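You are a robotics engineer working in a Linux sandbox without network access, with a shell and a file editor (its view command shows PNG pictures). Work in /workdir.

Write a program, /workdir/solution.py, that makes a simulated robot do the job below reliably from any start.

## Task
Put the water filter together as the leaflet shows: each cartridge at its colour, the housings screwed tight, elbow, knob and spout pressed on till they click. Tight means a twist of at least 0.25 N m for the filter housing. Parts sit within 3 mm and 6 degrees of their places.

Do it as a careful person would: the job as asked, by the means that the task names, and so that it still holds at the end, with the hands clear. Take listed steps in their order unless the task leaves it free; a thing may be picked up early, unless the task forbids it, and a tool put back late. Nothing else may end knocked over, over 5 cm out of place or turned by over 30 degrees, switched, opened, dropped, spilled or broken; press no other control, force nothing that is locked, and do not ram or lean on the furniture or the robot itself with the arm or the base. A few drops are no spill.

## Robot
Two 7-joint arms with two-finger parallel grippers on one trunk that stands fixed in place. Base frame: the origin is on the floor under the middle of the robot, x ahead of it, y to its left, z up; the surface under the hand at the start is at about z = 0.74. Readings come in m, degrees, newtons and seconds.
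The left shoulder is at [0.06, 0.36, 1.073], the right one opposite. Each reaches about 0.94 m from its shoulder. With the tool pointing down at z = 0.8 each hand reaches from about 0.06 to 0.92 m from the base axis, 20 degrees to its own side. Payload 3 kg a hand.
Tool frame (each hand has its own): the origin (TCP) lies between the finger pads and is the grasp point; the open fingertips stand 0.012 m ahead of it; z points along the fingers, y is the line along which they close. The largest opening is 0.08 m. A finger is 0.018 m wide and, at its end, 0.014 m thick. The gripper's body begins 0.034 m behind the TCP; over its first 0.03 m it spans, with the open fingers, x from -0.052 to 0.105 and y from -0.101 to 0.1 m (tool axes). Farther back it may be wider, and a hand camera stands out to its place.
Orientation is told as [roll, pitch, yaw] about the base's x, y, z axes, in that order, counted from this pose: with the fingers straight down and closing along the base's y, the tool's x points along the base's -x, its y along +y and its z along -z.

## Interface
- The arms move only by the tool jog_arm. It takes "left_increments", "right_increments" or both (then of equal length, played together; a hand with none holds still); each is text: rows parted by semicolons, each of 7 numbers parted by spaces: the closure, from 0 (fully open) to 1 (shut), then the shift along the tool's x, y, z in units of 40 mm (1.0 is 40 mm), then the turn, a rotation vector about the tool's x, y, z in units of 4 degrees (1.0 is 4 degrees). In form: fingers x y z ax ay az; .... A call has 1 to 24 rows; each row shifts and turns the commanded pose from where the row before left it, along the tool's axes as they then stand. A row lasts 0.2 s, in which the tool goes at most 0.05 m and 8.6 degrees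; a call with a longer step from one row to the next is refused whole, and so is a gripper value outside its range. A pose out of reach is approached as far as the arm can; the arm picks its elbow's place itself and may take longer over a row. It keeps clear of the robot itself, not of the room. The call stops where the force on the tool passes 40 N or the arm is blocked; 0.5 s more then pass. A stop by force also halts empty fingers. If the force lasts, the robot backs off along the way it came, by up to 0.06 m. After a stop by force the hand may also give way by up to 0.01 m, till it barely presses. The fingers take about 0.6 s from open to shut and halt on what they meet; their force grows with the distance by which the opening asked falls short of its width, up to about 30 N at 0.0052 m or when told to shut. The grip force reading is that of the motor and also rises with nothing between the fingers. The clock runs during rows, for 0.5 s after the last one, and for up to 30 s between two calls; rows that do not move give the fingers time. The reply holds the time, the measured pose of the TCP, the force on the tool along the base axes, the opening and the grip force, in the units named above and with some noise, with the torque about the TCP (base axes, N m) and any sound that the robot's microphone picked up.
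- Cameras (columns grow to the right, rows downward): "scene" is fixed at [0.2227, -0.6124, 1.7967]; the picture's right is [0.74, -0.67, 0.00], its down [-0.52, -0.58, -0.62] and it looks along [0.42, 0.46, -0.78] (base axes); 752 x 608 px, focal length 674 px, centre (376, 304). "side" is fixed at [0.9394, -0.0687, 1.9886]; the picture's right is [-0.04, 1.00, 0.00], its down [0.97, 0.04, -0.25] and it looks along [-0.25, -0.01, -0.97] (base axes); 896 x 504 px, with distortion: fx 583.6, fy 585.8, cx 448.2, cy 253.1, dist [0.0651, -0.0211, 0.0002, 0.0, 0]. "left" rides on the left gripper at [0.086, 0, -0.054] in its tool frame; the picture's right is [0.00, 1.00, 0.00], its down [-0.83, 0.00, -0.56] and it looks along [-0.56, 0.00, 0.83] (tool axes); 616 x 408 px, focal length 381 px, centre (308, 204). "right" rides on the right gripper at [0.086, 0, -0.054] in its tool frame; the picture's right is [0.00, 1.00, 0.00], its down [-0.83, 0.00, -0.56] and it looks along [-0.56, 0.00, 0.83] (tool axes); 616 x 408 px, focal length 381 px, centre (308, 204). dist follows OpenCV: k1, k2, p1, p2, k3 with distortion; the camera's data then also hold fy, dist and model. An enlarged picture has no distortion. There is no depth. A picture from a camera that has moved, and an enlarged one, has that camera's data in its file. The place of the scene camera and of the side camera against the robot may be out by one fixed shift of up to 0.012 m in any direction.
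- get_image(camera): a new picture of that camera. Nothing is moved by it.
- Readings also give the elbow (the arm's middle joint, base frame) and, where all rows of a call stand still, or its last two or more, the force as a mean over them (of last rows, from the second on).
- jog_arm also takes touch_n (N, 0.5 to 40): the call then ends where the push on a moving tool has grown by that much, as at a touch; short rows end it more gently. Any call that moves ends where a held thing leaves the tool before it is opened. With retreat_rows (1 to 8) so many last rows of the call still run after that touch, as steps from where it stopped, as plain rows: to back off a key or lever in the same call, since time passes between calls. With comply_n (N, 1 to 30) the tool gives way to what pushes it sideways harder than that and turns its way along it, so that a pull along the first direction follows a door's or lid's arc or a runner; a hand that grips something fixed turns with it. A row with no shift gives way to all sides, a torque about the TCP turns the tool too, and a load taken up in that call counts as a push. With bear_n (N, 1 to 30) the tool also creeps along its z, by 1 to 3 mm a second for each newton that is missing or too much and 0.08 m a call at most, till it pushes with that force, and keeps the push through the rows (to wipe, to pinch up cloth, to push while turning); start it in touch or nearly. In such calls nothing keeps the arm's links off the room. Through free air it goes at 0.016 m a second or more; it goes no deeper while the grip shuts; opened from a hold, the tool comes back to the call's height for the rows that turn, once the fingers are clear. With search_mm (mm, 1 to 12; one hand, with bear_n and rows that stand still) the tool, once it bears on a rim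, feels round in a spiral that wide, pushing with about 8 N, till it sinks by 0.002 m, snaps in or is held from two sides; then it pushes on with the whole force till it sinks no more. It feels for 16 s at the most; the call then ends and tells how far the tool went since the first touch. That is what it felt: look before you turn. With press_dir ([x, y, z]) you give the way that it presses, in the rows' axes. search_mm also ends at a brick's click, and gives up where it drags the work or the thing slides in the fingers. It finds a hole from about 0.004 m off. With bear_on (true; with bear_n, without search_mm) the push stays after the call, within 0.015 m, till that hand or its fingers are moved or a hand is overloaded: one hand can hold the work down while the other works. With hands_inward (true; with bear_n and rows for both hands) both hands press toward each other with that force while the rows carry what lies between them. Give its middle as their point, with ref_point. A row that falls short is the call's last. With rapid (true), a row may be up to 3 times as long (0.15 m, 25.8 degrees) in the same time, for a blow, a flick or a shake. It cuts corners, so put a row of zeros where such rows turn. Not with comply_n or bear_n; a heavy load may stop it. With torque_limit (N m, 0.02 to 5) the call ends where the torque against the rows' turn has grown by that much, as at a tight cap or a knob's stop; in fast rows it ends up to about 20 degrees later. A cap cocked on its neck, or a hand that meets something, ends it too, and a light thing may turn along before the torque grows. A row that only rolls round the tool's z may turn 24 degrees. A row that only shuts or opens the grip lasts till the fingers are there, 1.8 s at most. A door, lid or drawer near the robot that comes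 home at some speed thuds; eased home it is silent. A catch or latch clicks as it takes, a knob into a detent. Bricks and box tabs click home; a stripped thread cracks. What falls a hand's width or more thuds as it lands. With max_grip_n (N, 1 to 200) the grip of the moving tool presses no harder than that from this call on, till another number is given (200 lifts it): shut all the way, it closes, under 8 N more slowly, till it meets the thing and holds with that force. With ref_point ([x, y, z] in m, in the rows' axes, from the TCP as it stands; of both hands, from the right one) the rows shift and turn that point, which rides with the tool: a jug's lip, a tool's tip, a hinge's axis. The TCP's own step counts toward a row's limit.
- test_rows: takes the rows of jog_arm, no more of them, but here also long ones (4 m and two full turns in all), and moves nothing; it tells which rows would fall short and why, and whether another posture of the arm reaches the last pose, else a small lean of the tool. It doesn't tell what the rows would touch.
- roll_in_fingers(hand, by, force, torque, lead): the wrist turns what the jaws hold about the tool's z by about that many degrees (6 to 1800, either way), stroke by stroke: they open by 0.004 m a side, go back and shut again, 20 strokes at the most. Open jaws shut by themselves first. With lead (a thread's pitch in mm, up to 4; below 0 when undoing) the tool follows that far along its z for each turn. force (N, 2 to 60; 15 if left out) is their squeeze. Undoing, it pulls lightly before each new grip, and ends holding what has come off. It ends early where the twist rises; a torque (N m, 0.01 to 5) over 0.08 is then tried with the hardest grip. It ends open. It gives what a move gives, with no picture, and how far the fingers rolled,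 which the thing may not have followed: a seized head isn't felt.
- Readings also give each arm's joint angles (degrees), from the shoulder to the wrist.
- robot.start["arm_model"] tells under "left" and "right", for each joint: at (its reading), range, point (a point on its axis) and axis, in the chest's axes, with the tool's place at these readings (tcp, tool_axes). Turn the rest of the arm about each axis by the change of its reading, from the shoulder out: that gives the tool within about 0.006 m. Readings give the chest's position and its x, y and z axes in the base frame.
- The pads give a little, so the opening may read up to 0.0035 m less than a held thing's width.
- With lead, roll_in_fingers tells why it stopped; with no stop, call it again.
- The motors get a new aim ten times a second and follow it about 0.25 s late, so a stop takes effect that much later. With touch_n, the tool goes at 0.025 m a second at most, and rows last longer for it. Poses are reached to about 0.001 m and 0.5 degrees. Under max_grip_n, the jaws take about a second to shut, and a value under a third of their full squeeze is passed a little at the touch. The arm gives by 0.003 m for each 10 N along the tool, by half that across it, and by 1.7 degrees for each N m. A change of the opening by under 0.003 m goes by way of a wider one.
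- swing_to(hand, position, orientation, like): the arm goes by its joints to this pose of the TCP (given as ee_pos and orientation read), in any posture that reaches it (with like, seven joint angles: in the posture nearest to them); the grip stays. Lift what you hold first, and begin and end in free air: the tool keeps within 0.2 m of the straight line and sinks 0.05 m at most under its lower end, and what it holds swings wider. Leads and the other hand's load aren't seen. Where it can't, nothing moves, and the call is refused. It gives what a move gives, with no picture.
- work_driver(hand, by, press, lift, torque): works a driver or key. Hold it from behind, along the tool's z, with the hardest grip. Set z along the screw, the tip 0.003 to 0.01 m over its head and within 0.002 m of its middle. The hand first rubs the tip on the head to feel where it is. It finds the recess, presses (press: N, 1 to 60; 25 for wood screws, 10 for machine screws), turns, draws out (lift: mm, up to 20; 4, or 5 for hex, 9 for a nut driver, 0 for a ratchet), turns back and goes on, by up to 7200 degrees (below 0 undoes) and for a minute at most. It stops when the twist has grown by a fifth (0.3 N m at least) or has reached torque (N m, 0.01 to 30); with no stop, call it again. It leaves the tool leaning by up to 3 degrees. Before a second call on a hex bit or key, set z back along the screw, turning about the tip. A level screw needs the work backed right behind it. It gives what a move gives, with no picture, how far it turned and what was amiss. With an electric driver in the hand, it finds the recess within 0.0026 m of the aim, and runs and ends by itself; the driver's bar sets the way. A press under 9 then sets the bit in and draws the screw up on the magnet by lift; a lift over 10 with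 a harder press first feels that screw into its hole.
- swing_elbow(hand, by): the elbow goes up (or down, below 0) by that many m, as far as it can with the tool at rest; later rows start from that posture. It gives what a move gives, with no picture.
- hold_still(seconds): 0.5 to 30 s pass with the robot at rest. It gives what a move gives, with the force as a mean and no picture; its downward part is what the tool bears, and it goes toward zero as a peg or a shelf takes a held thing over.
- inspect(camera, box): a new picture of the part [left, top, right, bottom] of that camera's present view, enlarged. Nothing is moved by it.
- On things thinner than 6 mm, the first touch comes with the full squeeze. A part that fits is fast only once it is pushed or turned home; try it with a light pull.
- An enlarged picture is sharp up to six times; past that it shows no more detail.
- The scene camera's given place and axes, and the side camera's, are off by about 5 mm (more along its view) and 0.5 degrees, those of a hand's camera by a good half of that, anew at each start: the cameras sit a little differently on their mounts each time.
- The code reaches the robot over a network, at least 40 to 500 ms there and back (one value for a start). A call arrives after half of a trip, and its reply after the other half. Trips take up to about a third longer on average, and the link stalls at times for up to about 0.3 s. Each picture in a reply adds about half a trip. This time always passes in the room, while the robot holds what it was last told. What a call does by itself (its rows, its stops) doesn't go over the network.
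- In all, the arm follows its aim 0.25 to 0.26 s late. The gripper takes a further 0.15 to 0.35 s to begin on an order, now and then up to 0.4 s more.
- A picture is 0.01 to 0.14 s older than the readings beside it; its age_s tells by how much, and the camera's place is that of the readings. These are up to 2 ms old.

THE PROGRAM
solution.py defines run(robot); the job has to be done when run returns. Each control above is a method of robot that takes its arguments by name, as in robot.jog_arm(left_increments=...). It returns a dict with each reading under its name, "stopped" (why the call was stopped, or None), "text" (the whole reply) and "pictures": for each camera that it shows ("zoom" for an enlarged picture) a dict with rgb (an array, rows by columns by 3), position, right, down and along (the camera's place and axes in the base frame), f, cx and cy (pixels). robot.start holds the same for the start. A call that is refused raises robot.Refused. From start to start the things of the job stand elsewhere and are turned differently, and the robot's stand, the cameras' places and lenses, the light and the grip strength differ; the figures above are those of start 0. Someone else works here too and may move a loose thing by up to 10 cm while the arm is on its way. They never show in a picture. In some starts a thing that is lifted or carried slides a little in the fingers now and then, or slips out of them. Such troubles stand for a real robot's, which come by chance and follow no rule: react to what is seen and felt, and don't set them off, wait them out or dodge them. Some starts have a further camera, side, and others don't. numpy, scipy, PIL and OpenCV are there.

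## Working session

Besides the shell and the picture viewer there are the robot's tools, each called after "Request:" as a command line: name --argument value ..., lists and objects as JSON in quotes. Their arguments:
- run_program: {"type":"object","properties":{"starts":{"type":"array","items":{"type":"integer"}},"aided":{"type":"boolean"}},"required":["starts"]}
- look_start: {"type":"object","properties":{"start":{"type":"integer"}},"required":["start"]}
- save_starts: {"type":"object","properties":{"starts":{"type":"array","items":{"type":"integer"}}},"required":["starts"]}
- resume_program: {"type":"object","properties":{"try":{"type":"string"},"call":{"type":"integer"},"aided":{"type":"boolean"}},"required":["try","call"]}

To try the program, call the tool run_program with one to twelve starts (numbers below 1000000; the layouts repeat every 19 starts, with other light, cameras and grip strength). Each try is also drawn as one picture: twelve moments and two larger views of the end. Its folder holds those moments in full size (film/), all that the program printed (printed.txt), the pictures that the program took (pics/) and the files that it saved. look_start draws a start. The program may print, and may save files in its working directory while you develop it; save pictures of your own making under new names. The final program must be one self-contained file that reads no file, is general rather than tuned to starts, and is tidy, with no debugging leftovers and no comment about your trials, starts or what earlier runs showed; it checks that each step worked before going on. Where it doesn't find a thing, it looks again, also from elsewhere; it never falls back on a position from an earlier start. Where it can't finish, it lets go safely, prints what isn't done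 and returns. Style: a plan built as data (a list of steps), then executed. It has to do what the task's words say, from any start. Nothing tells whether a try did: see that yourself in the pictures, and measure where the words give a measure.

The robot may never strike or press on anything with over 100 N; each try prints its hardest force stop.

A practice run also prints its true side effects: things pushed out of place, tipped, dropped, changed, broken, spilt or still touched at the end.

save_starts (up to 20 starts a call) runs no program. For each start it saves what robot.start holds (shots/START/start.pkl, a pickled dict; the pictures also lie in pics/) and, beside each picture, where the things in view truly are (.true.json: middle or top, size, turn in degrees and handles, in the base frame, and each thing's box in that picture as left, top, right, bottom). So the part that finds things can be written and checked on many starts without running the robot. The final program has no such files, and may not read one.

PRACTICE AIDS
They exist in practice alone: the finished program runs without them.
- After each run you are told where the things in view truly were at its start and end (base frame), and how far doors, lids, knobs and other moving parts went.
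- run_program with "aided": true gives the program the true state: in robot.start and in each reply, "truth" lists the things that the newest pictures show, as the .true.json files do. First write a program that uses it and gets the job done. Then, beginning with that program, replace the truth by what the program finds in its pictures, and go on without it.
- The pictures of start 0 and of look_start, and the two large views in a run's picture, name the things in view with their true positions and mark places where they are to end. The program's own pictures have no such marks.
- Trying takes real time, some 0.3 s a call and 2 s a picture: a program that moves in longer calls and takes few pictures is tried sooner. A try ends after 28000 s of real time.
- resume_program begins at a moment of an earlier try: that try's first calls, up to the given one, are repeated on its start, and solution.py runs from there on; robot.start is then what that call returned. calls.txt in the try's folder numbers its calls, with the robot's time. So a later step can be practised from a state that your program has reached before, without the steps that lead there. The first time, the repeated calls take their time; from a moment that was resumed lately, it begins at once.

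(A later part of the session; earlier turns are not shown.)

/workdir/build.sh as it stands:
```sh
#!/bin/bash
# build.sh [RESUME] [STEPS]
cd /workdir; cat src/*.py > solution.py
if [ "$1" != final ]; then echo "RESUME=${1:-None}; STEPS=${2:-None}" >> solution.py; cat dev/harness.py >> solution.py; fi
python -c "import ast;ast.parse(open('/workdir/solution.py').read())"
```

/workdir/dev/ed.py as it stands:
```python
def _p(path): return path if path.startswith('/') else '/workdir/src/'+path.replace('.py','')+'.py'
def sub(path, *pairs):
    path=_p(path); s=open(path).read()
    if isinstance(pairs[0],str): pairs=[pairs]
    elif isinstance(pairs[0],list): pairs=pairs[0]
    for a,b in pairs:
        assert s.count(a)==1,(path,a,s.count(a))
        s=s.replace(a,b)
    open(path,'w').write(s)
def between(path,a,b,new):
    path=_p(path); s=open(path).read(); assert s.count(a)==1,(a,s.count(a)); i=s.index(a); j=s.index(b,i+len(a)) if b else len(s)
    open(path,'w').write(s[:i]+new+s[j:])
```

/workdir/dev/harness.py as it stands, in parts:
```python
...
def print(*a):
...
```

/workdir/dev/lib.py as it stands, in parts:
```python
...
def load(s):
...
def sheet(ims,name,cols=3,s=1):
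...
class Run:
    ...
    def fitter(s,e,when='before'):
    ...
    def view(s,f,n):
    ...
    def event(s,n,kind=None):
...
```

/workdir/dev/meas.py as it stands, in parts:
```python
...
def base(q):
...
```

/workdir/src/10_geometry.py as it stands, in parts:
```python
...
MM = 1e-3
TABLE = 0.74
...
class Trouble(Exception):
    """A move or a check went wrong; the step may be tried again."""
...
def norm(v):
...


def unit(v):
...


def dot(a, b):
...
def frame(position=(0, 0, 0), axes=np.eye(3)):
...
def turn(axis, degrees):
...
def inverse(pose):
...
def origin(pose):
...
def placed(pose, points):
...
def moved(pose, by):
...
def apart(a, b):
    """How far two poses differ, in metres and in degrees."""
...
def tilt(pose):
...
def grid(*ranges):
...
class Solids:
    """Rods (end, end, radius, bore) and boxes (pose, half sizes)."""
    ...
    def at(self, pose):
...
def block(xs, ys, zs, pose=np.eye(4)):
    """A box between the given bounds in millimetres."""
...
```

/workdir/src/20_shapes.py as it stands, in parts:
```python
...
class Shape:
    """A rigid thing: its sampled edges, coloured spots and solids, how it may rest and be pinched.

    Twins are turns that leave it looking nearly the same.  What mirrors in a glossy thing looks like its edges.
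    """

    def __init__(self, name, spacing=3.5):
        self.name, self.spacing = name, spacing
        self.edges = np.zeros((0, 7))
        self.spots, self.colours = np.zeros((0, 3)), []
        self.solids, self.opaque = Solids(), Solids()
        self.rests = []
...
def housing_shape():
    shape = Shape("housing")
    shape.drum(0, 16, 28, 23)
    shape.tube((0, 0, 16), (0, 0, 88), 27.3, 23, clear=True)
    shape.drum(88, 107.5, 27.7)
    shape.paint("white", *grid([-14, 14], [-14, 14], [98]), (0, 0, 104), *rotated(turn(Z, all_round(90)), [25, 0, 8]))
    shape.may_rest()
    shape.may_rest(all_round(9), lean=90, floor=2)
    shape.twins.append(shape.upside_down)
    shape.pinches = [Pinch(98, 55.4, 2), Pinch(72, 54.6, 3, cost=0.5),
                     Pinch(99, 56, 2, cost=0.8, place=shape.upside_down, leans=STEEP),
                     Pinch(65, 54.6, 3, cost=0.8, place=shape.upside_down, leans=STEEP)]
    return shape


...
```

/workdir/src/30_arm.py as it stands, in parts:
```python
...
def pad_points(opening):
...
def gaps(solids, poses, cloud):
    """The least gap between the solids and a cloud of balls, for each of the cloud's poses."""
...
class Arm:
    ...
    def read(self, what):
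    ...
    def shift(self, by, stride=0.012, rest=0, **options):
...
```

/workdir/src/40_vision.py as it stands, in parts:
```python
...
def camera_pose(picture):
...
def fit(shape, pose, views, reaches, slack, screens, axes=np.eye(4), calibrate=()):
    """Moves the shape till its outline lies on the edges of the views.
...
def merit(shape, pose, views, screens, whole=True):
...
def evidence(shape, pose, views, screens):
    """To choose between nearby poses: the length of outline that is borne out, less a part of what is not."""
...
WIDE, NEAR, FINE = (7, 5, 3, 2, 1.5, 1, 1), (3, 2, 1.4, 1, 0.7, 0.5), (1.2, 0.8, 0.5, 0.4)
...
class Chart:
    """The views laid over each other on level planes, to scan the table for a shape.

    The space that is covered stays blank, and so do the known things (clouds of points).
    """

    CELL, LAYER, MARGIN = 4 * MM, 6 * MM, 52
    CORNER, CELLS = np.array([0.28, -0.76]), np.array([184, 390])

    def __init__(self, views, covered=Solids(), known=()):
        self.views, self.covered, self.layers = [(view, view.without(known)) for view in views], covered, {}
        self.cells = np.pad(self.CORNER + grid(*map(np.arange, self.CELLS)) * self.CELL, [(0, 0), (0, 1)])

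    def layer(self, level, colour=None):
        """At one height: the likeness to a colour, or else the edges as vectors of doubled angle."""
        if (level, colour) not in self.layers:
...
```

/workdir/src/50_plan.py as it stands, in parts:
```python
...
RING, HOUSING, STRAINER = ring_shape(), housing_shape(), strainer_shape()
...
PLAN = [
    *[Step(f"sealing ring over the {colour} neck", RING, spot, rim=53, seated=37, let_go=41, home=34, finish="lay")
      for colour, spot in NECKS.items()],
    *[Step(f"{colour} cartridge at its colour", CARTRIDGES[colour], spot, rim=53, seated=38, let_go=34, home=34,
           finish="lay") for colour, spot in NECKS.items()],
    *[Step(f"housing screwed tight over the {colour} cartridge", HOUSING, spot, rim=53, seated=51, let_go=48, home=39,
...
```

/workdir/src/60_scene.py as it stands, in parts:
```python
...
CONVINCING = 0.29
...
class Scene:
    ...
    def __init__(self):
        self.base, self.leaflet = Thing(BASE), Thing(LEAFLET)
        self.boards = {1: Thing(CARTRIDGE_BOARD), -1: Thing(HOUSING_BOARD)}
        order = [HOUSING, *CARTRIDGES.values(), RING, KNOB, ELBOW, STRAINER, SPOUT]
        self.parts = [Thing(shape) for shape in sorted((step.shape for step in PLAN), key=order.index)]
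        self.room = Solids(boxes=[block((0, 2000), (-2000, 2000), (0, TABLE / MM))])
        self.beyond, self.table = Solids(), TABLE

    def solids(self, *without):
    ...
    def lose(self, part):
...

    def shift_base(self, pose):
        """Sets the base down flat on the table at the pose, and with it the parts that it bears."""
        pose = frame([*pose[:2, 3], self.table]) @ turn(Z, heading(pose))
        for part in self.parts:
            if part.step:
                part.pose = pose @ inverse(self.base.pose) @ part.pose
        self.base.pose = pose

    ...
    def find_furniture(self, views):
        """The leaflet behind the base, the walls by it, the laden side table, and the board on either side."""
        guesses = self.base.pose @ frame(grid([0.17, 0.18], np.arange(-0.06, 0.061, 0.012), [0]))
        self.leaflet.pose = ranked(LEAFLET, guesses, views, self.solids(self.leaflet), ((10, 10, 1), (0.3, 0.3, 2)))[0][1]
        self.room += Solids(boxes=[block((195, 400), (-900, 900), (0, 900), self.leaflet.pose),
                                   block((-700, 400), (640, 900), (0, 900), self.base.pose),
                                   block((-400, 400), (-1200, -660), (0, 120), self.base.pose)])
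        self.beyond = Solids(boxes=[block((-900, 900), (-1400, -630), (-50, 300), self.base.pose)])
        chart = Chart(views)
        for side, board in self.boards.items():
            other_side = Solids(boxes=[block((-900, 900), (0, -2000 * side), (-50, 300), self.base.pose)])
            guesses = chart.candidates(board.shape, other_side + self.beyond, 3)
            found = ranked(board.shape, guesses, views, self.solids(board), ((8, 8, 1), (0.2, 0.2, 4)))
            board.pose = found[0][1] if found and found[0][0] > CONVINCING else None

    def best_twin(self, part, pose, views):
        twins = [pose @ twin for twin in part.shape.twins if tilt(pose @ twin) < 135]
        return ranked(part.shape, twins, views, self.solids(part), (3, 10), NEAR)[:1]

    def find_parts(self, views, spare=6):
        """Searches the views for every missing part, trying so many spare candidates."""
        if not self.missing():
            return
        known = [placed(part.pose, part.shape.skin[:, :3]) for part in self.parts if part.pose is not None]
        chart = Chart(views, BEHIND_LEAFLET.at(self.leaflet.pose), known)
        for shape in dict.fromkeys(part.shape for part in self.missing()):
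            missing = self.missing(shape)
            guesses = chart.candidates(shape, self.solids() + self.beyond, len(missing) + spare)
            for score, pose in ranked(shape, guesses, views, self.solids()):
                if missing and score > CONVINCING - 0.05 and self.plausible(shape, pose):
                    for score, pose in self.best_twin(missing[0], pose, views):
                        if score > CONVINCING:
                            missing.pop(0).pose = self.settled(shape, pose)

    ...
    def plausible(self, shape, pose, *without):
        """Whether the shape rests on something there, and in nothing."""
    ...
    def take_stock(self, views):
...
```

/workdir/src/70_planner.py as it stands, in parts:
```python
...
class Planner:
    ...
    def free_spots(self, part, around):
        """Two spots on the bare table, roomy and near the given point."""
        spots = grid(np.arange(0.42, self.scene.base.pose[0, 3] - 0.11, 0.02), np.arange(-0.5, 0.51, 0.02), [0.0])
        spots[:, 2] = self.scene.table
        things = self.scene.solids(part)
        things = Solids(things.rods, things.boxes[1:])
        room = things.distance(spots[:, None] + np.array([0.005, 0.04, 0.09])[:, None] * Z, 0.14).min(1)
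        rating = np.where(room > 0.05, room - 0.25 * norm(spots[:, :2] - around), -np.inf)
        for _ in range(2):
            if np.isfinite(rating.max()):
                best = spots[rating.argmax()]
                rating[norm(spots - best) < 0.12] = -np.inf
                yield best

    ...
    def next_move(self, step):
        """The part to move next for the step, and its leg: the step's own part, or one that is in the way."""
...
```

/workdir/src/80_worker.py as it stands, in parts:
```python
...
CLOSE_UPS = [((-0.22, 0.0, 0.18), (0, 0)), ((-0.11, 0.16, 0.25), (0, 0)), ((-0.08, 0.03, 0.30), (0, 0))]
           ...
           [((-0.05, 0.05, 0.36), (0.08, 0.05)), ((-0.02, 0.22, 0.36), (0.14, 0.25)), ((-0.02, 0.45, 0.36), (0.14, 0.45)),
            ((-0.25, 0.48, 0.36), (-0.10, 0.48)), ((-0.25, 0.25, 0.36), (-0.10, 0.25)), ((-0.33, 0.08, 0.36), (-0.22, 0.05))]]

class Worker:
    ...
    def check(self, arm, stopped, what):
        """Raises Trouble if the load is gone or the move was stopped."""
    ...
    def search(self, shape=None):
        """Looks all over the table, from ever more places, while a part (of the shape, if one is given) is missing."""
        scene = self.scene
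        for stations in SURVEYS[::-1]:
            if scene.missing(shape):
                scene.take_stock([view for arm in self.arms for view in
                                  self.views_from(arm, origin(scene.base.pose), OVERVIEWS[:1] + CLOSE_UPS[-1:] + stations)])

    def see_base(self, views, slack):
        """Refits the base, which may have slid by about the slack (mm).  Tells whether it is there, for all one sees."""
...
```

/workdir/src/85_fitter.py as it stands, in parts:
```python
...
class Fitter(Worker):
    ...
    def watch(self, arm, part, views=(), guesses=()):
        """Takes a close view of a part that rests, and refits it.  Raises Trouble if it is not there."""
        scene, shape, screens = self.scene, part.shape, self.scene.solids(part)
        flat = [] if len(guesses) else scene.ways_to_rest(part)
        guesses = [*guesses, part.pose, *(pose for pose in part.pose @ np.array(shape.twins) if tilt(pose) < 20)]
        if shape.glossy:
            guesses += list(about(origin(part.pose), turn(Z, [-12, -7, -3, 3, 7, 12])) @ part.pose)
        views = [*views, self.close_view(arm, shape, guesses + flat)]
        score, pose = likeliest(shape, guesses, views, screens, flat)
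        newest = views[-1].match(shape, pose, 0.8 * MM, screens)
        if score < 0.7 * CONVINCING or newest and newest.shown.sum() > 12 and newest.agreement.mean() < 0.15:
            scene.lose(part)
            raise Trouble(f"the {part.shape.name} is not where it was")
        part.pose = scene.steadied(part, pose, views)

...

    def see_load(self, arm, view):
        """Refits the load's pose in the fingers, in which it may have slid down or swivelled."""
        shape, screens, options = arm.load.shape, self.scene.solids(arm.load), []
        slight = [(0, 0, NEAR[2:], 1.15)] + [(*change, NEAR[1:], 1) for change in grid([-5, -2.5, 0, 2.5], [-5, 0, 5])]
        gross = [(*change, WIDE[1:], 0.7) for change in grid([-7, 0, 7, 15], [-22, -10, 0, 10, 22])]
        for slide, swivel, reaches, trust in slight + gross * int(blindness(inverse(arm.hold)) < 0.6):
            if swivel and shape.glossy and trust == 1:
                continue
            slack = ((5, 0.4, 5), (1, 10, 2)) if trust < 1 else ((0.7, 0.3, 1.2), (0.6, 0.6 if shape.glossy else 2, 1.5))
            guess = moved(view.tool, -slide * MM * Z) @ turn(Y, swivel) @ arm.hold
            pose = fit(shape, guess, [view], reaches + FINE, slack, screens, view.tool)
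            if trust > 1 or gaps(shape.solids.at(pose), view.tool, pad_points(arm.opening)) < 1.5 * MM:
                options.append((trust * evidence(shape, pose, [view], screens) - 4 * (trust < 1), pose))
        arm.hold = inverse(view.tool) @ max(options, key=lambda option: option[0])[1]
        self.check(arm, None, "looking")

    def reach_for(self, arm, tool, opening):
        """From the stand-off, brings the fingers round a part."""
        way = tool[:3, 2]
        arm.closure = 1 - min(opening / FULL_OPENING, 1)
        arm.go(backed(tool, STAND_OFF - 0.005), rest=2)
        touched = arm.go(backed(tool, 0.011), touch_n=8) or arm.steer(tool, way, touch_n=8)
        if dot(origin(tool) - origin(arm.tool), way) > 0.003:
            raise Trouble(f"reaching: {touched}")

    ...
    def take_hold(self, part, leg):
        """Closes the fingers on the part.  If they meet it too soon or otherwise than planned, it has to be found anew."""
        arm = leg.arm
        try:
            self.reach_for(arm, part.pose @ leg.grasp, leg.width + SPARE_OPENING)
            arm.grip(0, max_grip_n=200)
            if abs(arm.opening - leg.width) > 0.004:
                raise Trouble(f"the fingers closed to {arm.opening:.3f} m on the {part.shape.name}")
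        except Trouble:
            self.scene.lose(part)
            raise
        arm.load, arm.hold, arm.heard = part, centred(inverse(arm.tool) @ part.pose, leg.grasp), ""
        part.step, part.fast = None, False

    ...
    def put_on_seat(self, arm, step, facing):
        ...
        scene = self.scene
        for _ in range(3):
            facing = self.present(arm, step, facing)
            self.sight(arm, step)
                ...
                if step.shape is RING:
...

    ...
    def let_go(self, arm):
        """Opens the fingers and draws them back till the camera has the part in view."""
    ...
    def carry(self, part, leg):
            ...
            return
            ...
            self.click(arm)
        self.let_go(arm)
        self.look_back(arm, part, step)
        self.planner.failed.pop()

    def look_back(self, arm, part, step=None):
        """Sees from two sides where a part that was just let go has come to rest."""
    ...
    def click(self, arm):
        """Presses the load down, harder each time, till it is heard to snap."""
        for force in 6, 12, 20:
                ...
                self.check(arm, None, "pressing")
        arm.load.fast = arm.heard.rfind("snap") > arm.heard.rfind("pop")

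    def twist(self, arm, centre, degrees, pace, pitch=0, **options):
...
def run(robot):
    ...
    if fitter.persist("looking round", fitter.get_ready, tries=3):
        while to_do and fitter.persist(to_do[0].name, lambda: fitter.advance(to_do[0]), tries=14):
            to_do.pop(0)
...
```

```bash
cd /workdir/dev; export OMP_NUM_THREADS=1; while pgrep -f t_load.py >/dev/null; do sleep 3; done; cat /tmp/a.txt; cat > t_load2.py <<'EOF'
from lib import *
D=pickle.load(open('/tmp/l1.pkl','rb'))+pickle.load(open('/tmp/l2.pkl','rb'))
SH={s.shape.name:s.shape for s in PLAN}
def err(d,pose):
    t=d['truth']; tl=t['tilt']; 
    if 'cartridge' in d['name'] and tl>90: tl=180-tl
    tp=tilt(pose); 
    if 'cartridge' in d['name'] and tp>90: tp=180-tp
    return norm((placed(pose,SH[d['name']].middle)-t['centre'])[:2])*1e3, abs(tp-tl)
EOF
python - <<'EOF'
exec(open('/workdir/dev/t_load2.py').read())
print(len(D))
for d in D:
    O=d['O']; s=[o['trust']*o['E']-4*(o['trust']<1) for o in O]; b=O[int(np.argmax(s))]
    e=err(d,b['pose']); e0=err(d,O[0]['pose']); ep=err(d,d['p0'])
    lim=6 if d['name']=='spout' else 2.3
    if b['trust']<1 or e[0]>lim or e[1]>3.5 or ep[0]>lim+.7 or ep[1]>4:
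        sl=max([o['E'] for o in O if o['trust']==1],default=0)
        dv=origin(b['pose'])-origin(d['p0']); ray=unit(placed(d['p0'],SH[d['name']].middle)-origin(d['camera']))
        print(d['run'][1:].replace('_start','.'),d['n'],d['name'][:9],'z' if d['zoom'] else 'w',f"prior {ep[0]:.1f}/{ep[1]:.0f} nom {e0[0]:.1f}/{e0[1]:.0f} E{O[0]['E']:.0f} slightE{sl:.0f} | best t{b['trust']} E{b['E']:.0f} {e[0]:.1f}/{e[1]:.0f} dz{dv[2]*1e3:.0f} ray{dot(dv,ray)*1e3:.0f} rot{apart(b['pose'],d['p0'])[1]:.0f}")
EOF
```

```text
548
20.0 62 elbow w prior 1.0/0 nom 1.2/1 E13 slightE19 | best t0.7 E35 0.4/2 dz-0 ray0 rot2
20.10 87 elbow w prior 1.5/0 nom 1.3/1 E2 slightE5 | best t1 E5 0.6/4 dz-3 ray3 rot4
20.10 90 elbow z prior 0.3/4 nom 0.5/4 E5 slightE5 | best t1.15 E5 0.5/4 dz0 ray-0 rot1
20.4 163 spout w prior 0.6/0 nom 0.5/0 E12 slightE14 | best t0.7 E27 4.5/7 dz2 ray-4 rot7
20.4 166 spout z prior 3.4/6 nom 3.4/6 E20 slightE20 | best t1.15 E20 3.4/6 dz-0 ray0 rot0
20.4 245 spout w prior 8.6/8 nom 7.9/7 E7 slightE13 | best t1 E13 6.9/7 dz-3 ray3 rot1
20.4 282 spout w prior 2.1/1 nom 2.0/1 E2 slightE4 | best t0.7 E23 11.5/11 dz8 ray5 rot13
20.4 285 spout z prior 10.1/13 nom 9.9/13 E5 slightE8 | best t1 E8 10.0/13 dz2 ray-2 rot0
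20.4 332 spout w prior 0.5/1 nom 0.4/0 E9 slightE10 | best t0.7 E25 5.8/7 dz2 ray-4 rot8
20.4 335 spout z prior 4.2/7 nom 4.4/7 E17 slightE20 | best t1 E20 5.1/7 dz-2 ray2 rot0
20.4 475 spout w prior 1.7/0 nom 1.5/1 E8 slightE9 | best t0.7 E24 10.6/8 dz-5 ray14 rot8
20.4 478 spout z prior 4.8/6 nom 4.8/6 E8 slightE8 | best t1.15 E8 4.8/6 dz-0 ray0 rot1
21.1 213 spout w prior 15.6/0 nom 15.5/0 E3 slightE7 | best t1 E7 15.3/0 dz3 ray-1 rot1
21.1 253 spout w prior 8.3/4 nom 8.6/4 E20 slightE20 | best t1.15 E20 8.6/4 dz1 ray0 rot1
21.16 202 spout w prior 6.0/1 nom 6.0/1 E16 slightE16 | best t1.15 E16 6.0/1 dz-1 ray-0 rot1
21.16 228 spout w prior 16.2/4 nom 16.0/4 E4 slightE4 | best t1.15 E4 16.0/4 dz0 ray0 rot0
21.16 253 spout w prior 27.4/4 nom 27.2/4 E2 slightE3 | best t1 E3 27.5/4 dz2 ray-1 rot0
21.16 279 spout w prior 24.3/4 nom 24.2/4 E2 slightE2 | best t1.15 E2 24.2/4 dz0 ray0 rot0
21.16 305 spout w prior 25.1/4 nom 25.1/4 E2 slightE2 | best t1.15 E2 25.1/4 dz-0 ray0 rot0
21.16 331 spout w prior 24.3/4 nom 24.4/4 E2 slightE2 | best t1.15 E2 24.4/4 dz0 ray-0 rot0
21.16 356 spout w prior 24.0/0 nom 23.9/0 E2 slightE3 | best t1 E3 24.0/0 dz3 ray-2 rot1
22.14 195 black car w prior 0.6/1 nom 1.0/0 E16 slightE19 | best t1 E19 2.5/2 dz-0 ray-1 rot3
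22.14 837 spout w prior 4.0/4 nom 3.5/4 E9 slightE12 | best t1 E12 3.9/4 dz5 ray-4 rot0
22.14 840 spout z prior 3.6/4 nom 3.1/4 E7 slightE9 | best t1 E9 3.3/4 dz-2 ray2 rot0
23.19 76 ring z prior 0.5/7 nom 0.4/6 E10 slightE27 | best t1 E27 0.6/0 dz0 ray-1 rot7
23.19 666 spout w prior 13.6/10 nom 13.6/10 E2 slightE2 | best t1.15 E2 13.6/10 dz1 ray-1 rot1
23.24 498 strainer w prior 2.4/0 nom 2.3/1 E9 slightE13 | best t1 E13 1.2/5 dz1 ray2 rot4
23.27 107 ring z prior 0.2/9 nom 0.2/7 E30 slightE62 | best t1 E62 0.2/1 dz-0 ray1 rot8
23.27 161 ring z prior 0.6/6 nom 0.8/3 E56 slightE57 | best t1.15 E56 0.8/3 dz0 ray-0 rot3
23.27 688 knob w prior 1.0/1 nom 0.9/0 E12 slightE13 | best t0.7 E26 7.8/0 dz0 ray7 rot1
23.27 691 knob z prior 7.2/3 nom 7.2/3 E29 slightE29 | best t1.15 E29 7.2/3 dz-0 ray0 rot0
23.27 730 knob w prior 7.4/2 nom 7.5/2 E23 slightE25 | best t1.15 E23 7.5/2 dz-0 ray0 rot0
23.27 733 knob z prior 7.8/2 nom 7.8/2 E24 slightE25 | best t1.15 E24 7.8/2 dz0 ray-0 rot0
23.27 772 knob w prior 7.3/1 nom 7.4/1 E26 slightE26 | best t1.15 E26 7.4/1 dz-0 ray0 rot0
23.27 775 knob z prior 7.8/1 nom 7.7/1 E30 slightE30 | best t1.15 E30 7.7/1 dz0 ray-0 rot0
23.27 816 knob w prior 7.2/1 nom 7.4/1 E24 slightE25 | best t1.15 E24 7.4/1 dz-0 ray0 rot0
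20.14 229 spout z prior 4.0/5 nom 3.4/4 E9 slightE9 | best t1.15 E9 3.4/4 dz-0 ray0 rot1
20.3 166 spout z prior 4.6/5 nom 4.3/5 E11 slightE19 | best t1 E19 3.7/5 dz2 ray-2 rot0
20.3 299 spout w prior 0.5/4 nom 0.7/4 E21 slightE26 | best t1 E26 1.0/4 dz-1 ray1 rot0
20.3 331 spout z prior 1.4/7 nom 1.3/7 E18 slightE18 | best t1.15 E18 1.3/7 dz-0 ray0 rot0
20.5 171 spout w prior 0.7/5 nom 1.0/5 E33 slightE33 | best t1.15 E33 1.0/5 dz0 ray-0 rot0
20.5 246 spout w prior 0.6/5 nom 0.9/5 E32 slightE32 | best t1.15 E32 0.9/5 dz-0 ray0 rot0
20.8 98 elbow z prior 1.1/1 nom 1.1/1 E10 slightE22 | best t1 E22 0.4/4 dz1 ray-1 rot5
20.8 153 elbow w prior 1.1/1 nom 0.8/0 E2 slightE8 | best t1 E8 1.3/4 dz1 ray2 rot5
20.8 156 elbow w prior 1.7/5 nom 1.4/4 E7 slightE7 | best t1.15 E7 1.4/4 dz0 ray-0 rot1
21.10 239 spout w prior 15.2/23 nom 15.1/23 E2 slightE2 | best t1 E2 15.2/22 dz5 ray-3 rot1
21.10 265 spout w prior 11.0/1 nom 10.8/1 E2 slightE5 | best t1 E5 11.0/1 dz5 ray-3 rot0
21.2 211 spout w prior 8.6/10 nom 8.6/10 E4 slightE6 | best t1 E6 8.8/10 dz4 ray-1 rot1
21.2 236 spout w prior 8.2/1 nom 8.2/1 E2 slightE5 | best t1 E5 8.0/1 dz6 ray-4 rot1
22.13 77 ring z prior 0.9/5 nom 0.9/2 E46 slightE59 | best t1 E59 0.9/2 dz1 ray-0 rot7
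22.13 291 blue cart w prior 3.4/1 nom 2.8/0 E30 slightE38 | best t1 E38 3.3/1 dz-2 ray2 rot2
22.13 350 strainer w prior 0.1/0 nom 0.7/0 E18 slightE23 | best t1 E23 1.8/5 dz-1 ray3 rot5
22.13 651 strainer w prior 2.9/1 nom 2.9/0 E18 slightE20 | best t1.15 E18 2.9/0 dz0 ray-0 rot2
22.13 654 strainer z prior 2.6/2 nom 2.5/1 E23 slightE24 | best t1.15 E23 2.5/1 dz-0 ray-0 rot1
23.20 548 strainer w prior 0.7/0 nom 0.7/1 E9 slightE13 | best t1 E13 0.1/6 dz4 ray-4 rot6
23.20 551 strainer w prior 0.5/5 nom 0.4/5 E13 slightE13 | best t1.15 E13 0.4/5 dz-0 ray0 rot0
23.26 240 black car w prior 3.1/4 nom 3.3/3 E32 slightE33 | best t1.15 E32 3.3/3 dz-1 ray1 rot1
23.28 648 knob w prior 2.5/4 nom 3.1/3 E31 slightE31 | best t1.15 E31 3.1/3 dz-0 ray1 rot1
```

```bash
cd /workdir/dev; export OMP_NUM_THREADS=1; python - <<'EOF'
exec(open('/workdir/dev/t_load2.py').read())
D=[d for d in D if d['truth']['tilt']<30 or d['truth']['tilt']>150]
for name in ('ring','cartridge','housing','strainer','elbow','knob','spout'):
    S=[d for d in D if name in d['name'] and err(d,d['p0'])[0]<(7 if name=='spout' else 5)]
    line=f'{name:9} {len(S):3}'
    for tr,pen,gross in ((1.15,0,1),(1.15,0,0),(1.15,4,0),(1.15,8,0),(1.3,6,0),(1.5,8,0),(99,0,0)):
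        E=[]
        for d in S:
            O=[o for o in d['O'] if gross or o['trust']>=1]
            s=[tr*o['E'] if o['trust']>1 else o['E']-pen if o['trust']==1 else .7*o['E']-4 for o in O]
            E.append(err(d,O[int(np.argmax(s))]['pose']))
        E=np.array(E); line+=f" | {E[:,0].mean():.2f} {E[:,1].mean():.2f} {(E[:,0]>2).sum()},{(E[:,1]>3).sum()}"
    E=np.array([err(d,d['p0']) for d in S]); print(line,f"|| {E[:,0].mean():.2f} {E[:,1].mean():.2f} {(E[:,0]>2).sum()},{(E[:,1]>3).sum()}")
EOF
```

```text
ring      132 | 0.66 0.59 0,0 | 0.66 0.59 0,0 | 0.66 0.60 0,0 | 0.66 0.60 0,0 | 0.66 0.60 0,0 | 0.66 0.60 0,0 | 0.67 0.71 1,2 || 0.67 1.04 1,4
cartridge  94 | 0.75 0.47 3,1 | 0.75 0.47 3,1 | 0.72 0.45 2,1 | 0.72 0.45 2,1 | 0.72 0.45 2,1 | 0.72 0.45 2,1 | 0.72 0.45 2,1 || 0.74 0.39 3,1
housing    92 | 0.68 0.37 0,0 | 0.68 0.37 0,0 | 0.67 0.37 0,0 | 0.67 0.37 0,0 | 0.67 0.37 0,0 | 0.67 0.37 0,0 | 0.67 0.37 0,0 || 0.85 0.30 3,0
strainer   28 | 1.07 1.54 4,4 | 1.07 1.54 4,4 | 1.05 1.12 5,2 | 1.05 1.12 5,2 | 1.05 1.12 5,2 | 1.04 1.16 5,2 | 1.04 1.16 5,2 || 0.99 1.09 5,2
elbow      49 | 0.78 0.85 2,5 | 0.79 0.84 2,5 | 0.80 0.75 2,4 | 0.80 0.67 2,3 | 0.80 0.67 2,3 | 0.81 0.61 2,2 | 0.81 0.61 2,2 || 0.84 0.64 2,2
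knob       43 | 1.01 1.00 2,1 | 0.85 1.00 1,1 | 0.82 0.95 1,1 | 0.82 0.95 1,1 | 0.82 0.95 1,1 | 0.82 0.95 1,1 | 0.83 0.94 1,1 || 0.93 0.73 2,1
spout      67 | 2.37 1.73 32,12 | 1.95 1.26 28,8 | 1.91 1.28 29,8 | 1.92 1.28 29,8 | 1.92 1.28 29,8 | 1.92 1.28 29,8 | 1.92 1.28 29,8 || 2.00 1.32 27,8
```

```bash
cd /workdir/dev; export OMP_NUM_THREADS=1; python - <<'EOF'
from lib import *
ims=[]
for r in ('023_start19','023_start27','023_start26','022_start3','022_start13','022_start15'):
    R=Run(r); p=R.start['pictures']['scene']; cam=camera_pose(p); b=R.events[0]['before']['base']
    xs=np.arange(-0.6,0.4,0.002); ys=np.arange(-0.85,0.85,0.002)
    P=np.stack(np.meshgrid(xs+b[0,3],ys+b[1,3],[0.74],indexing='ij'),-1)[:,:,0]
    L=placed(inverse(cam),P.reshape(-1,3)).reshape(P.shape); uv=np.float32(L[...,:2]/L[...,2:]*p['f']+[p['cx'],p['cy']])
    im=cv2.remap(np.ascontiguousarray(p['rgb']),uv,None,cv2.INTER_LINEAR)
    for x in(-0.5,-0.42): im[int((x+.6)/.002),::4]=(255,0,0)
    for y in(-0.6,0.6): im[::4,int((y+.85)/.002)]=(255,0,0)
    print(r,b[:2,3]*1e3); ims.append(im)
sheet(ims,'a.png',3,0.6)
EOF
```

```text
023_start19 [767.3 -21.8]
023_start27 [666.9 128.2]
023_start26 [666.5  28.2]
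022_start3 [666.7  27.6]
022_start13 [666.9 127. ]
022_start15 [666.7  28.2]
```

View /workdir/view/a.png

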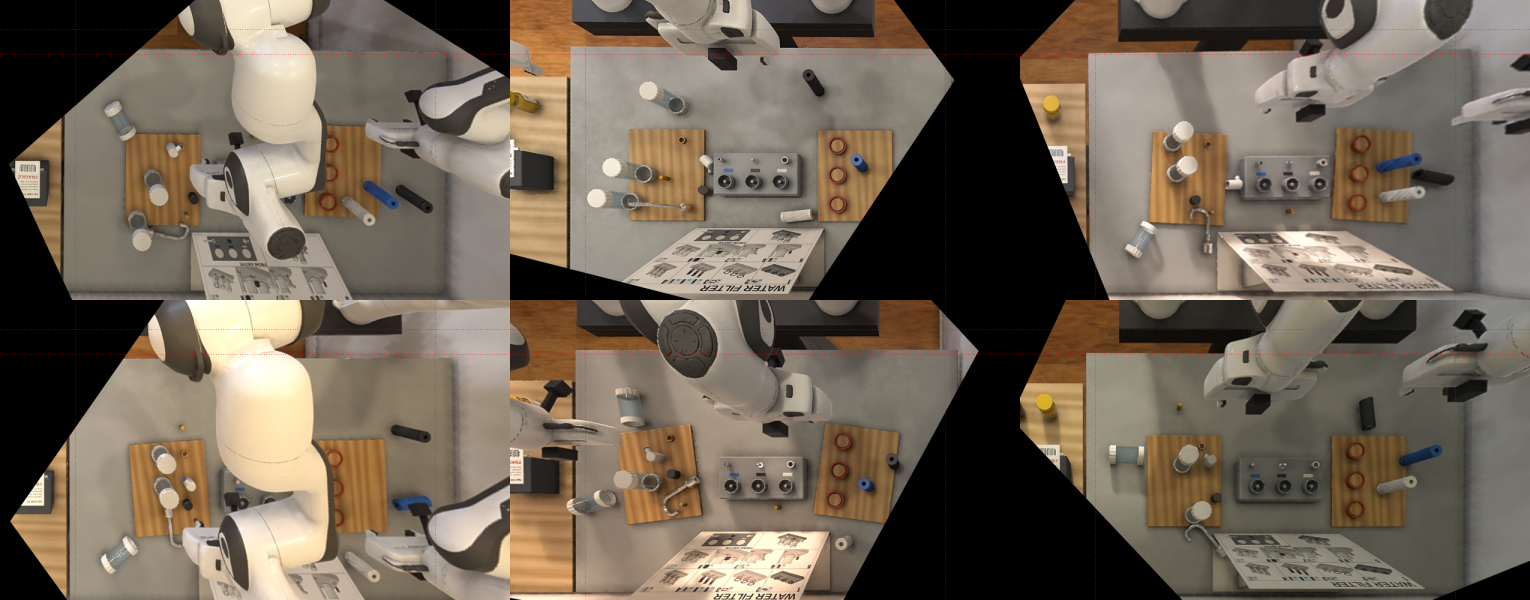

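```bash
cd /workdir/dev; export OMP_NUM_THREADS=1; python - <<'EOF'
from ed import *
between('85_fitter','''    def see_load(self''','''    def reach_for(self''','''    def see_load(self, arm, view):
        """Refits the load's pose in the fingers.  It takes clear evidence to believe that it has slid or swivelled."""
        shape, screens, options = arm.load.shape, self.scene.solids(arm.load), []
        slack = (0.7, 0.3, 1.2), (0.6, 0.6 if shape.glossy else 2, 1.5)
        for slide, swivel in grid([-5, -2.5, 0, 2.5], [0] if shape.glossy else [-5, 0, 5]):
            changed = slide or swivel
            guess = moved(view.tool, -slide * MM * Z) @ turn(Y, swivel) @ arm.hold
            pose = fit(shape, guess, [view], NEAR[1 if changed else 2:] + FINE, slack, screens, view.tool)
            score = evidence(shape, pose, [view], screens)
            if not changed or gaps(shape.solids.at(pose), view.tool, pad_points(arm.opening)) < 1.5 * MM:
                options.append((score - 6 if changed else 1.3 * score, pose))
        arm.hold = inverse(view.tool) @ max(options, key=lambda option: option[0])[1]
        self.check(arm, None, "looking")

''')
sub('85_fitter',[('''        guesses = [*guesses, part.pose, *(pose for pose in part.pose @ np.array(shape.twins) if tilt(pose) < 20)]
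''','''        guesses = [*guesses, part.pose]
        if tilt(part.pose) < 20:
            guesses += [part.pose @ twin for twin in shape.twins[1:] if not origin(twin).any()]
'''),
('''            scene.lose(part)
            raise Trouble(f"the {part.shape.name} is not where it was")''','''            scene.refute(part)
            raise Trouble(f"the {part.shape.name} is not where it was")'''),
('''        except Trouble:
            self.scene.lose(part)''','''        except Trouble:
            self.scene.refute(part)'''),
('''        for _ in range(3):
            facing = self.present''','''        for _ in range(2):
            facing = self.present'''),
('''        self.let_go(arm)
        self.look_back(arm, part, step)
        self.planner.failed.pop()''','''        self.let_go(arm)
        part.fast = arm.heard.rfind("snap") > arm.heard.rfind("pop")
        self.look_back(arm, part, step)
        self.planner.failed.pop()'''),
('''        """Presses the load down, harder each time, till it is heard to snap."""''','''        """Presses the load down, harder each time, till it is heard to snap, and then a little more."""'''),
('''        arm.load.fast = arm.heard.rfind("snap") > arm.heard.rfind("pop")
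''','''        self.check(arm, arm.shift(-1.5 * MM * Z, rest=1), "pressing")
'''),
('tries=14','tries=20')])
sub('60_scene',[('''        self.beyond, self.table = Solids(), TABLE
''','''        self.beyond, self.table, self.mirages = Solids(), TABLE, []
'''),
('''    def shift_base(self''','''    def refute(self, part):
        """Loses a part that is not as it seemed; to find one there again will take better evidence."""
        self.mirages.append(part.middle)
        self.lose(part)

    def shift_base(self'''),
('''        self.beyond = Solids(boxes=[block((-900, 900), (-1400, -630), (-50, 300), self.base.pose)])
''','''        self.beyond = Solids(boxes=[block((-900, 900), (-1400, -630), (-50, 300), self.base.pose),
                                    block((-900, -435), (-900, 900), (-50, 300), self.base.pose)])
'''),
('''        twins = [pose @ twin for twin in part.shape.twins if tilt(pose @ twin) < 135]
''','''        twins = [twin for twin in pose @ np.array(part.shape.twins) if tilt(twin) < 135 and self.plausible(part.shape, twin)]
'''),
('''                        if score > CONVINCING:
                            missing''','''                        doubted = any(norm(placed(pose, shape.middle) - mirage) < 0.015 for mirage in self.mirages)
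                        if score > CONVINCING * (1.4 if doubted else 1):
                            missing'''),
('"""The leaflet behind the base, the walls by it, the laden side table, and the board on either side."""','"""The leaflet behind the base, the walls, the table\'s edges, the laden side table, and the two boards."""')])
sub('20_shapes','''    shape.twins.append(shape.upside_down)
''','''    shape.twins = [frame(shift * MM * Z) @ flip for shift in (0, -90, 90) for flip in (np.eye(4), shape.upside_down)]
''')
sub('20_shapes','Twins are turns that leave it looking nearly the same.','Twins are turns and shifts that leave it looking much the same.')
sub('40_vision','CORNER, CELLS = np.array([0.28, -0.76]), np.array([184, 390])','CORNER, CELLS = np.array([0.22, -0.76]), np.array([200, 390])')
sub('80_worker',[('''((-0.33, 0.08, 0.36), (-0.22, 0.05))]]''','''((-0.33, 0.08, 0.36), (-0.22, 0.05)),
            ((-0.33, 0.0, 0.40), (-0.33, 0.16))]]'''),
('''OVERVIEWS[:1] + CLOSE_UPS[-1:] + stations)])
''','''OVERVIEWS[:1] + CLOSE_UPS[-1:] + stations)])
                scene.mirages.clear()
''')])
sub('70_planner',[('''        """Two spots on the bare table, roomy and near the given point."""
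        spots = grid(np.arange(0.42, self.scene.base.pose[0, 3] - 0.11, 0.02), np.arange(-0.5, 0.51, 0.02), [0.0])
        spots[:, 2] = self.scene.table
''','''        """Two spots on the bare table in front of the base: well inside its edges, roomy, and near the given point."""
        spots = origin(self.scene.base.pose) + grid(np.arange(-0.247, -0.11, 0.02), np.arange(-0.44, 0.45, 0.02), [0])
''')])
EOF
grep -n "def turn(" -A6 ../src/10_geometry.py; python - <<'EOF'
from lib import *
R=Run('023_start26')
for n,vs in ((559,(555,557,559)),(581,None)):
    e=R.event(n,'look_for_lost'); f=R.fitter(e); sc=f.scene
    sc.beyond=Solids(boxes=[block((-900, 900), (-1400, -630), (-50, 300), sc.base.pose),block((-900, -435), (-900, 900), (-50, 300), sc.base.pose)])
    vs=vs or [i for i in range(e['before']['n']+1,n+1) if R.tape[i-1][0]=='get_image']
    V=[R.view(f,i) for i in vs]; t0=time.time(); sc.take_stock(V)
    print(n,[(p.middle*1e3,round(merit(p.shape,p.pose,V,sc.solids(p)),2)) if p.pose is not None else None for p in sc.parts if p.shape is HOUSING and not p.step],time.time()-t0)
    t0=time.time(); m=f.planner.next_move(PLAN[8]); leg=m[1]; print(m[0].shape.name,leg.arm.name,leg.cost,origin(leg.site.pose)*1e3,time.time()-t0)
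EOF
cat plan_all.sh
```

```text
57:def turn(axis, degrees):
58-    return spin(np.radians(np.asarray(degrees, float))[..., None] * axis)
59-
60-
61-def turn_vector(pose):
62-    axes = pose[..., :3, :3]
63-    return Rotation.from_matrix(axes.reshape(-1, 3, 3)).as_rotvec().reshape(axes.shape[:-1])
559 [(array([ 257. , -155. ,  768.2]), np.float64(0.55))] 11.187743425369263
housing right 9.218965739171592 [518.  126.7 768.5] 2.718505620956421
581 [(array([ 256.9, -155.1,  767.9]), np.float64(0.66))] 2.6554527282714844
housing right 9.204024103490706 [518.  126.7 768.5] 3.073322057723999
#!/bin/bash
cd /workdir/dev; export OMP_NUM_THREADS=1
A=${1:-"0 1 2 3 4 5 6 7 8 9"}; B=${2:-"10 11 12 13 14 15 16 17 18"}
python t_plan.py $A > /tmp/plan_a.txt 2>&1 & python t_plan.py $B > /tmp/plan_b.txt 2>&1; wait
cat /tmp/plan_a.txt /tmp/plan_b.txt | python -c "
import sys,re
for l in sys.stdin:
    p=l.strip().split(' | '); h=p[0].split(' ',2); p[0]=h[-1]
    print(*h[:2],' | '.join(x for x in p if '>' in x or '~' in x or not re.search(r' c[01]\.\d$',x)))"
```

```bash
cd /workdir; ./build.sh None None; (nice dev/plan_all.sh > /tmp/plan.txt 2>&1 &)
```

```text
(no output)
```

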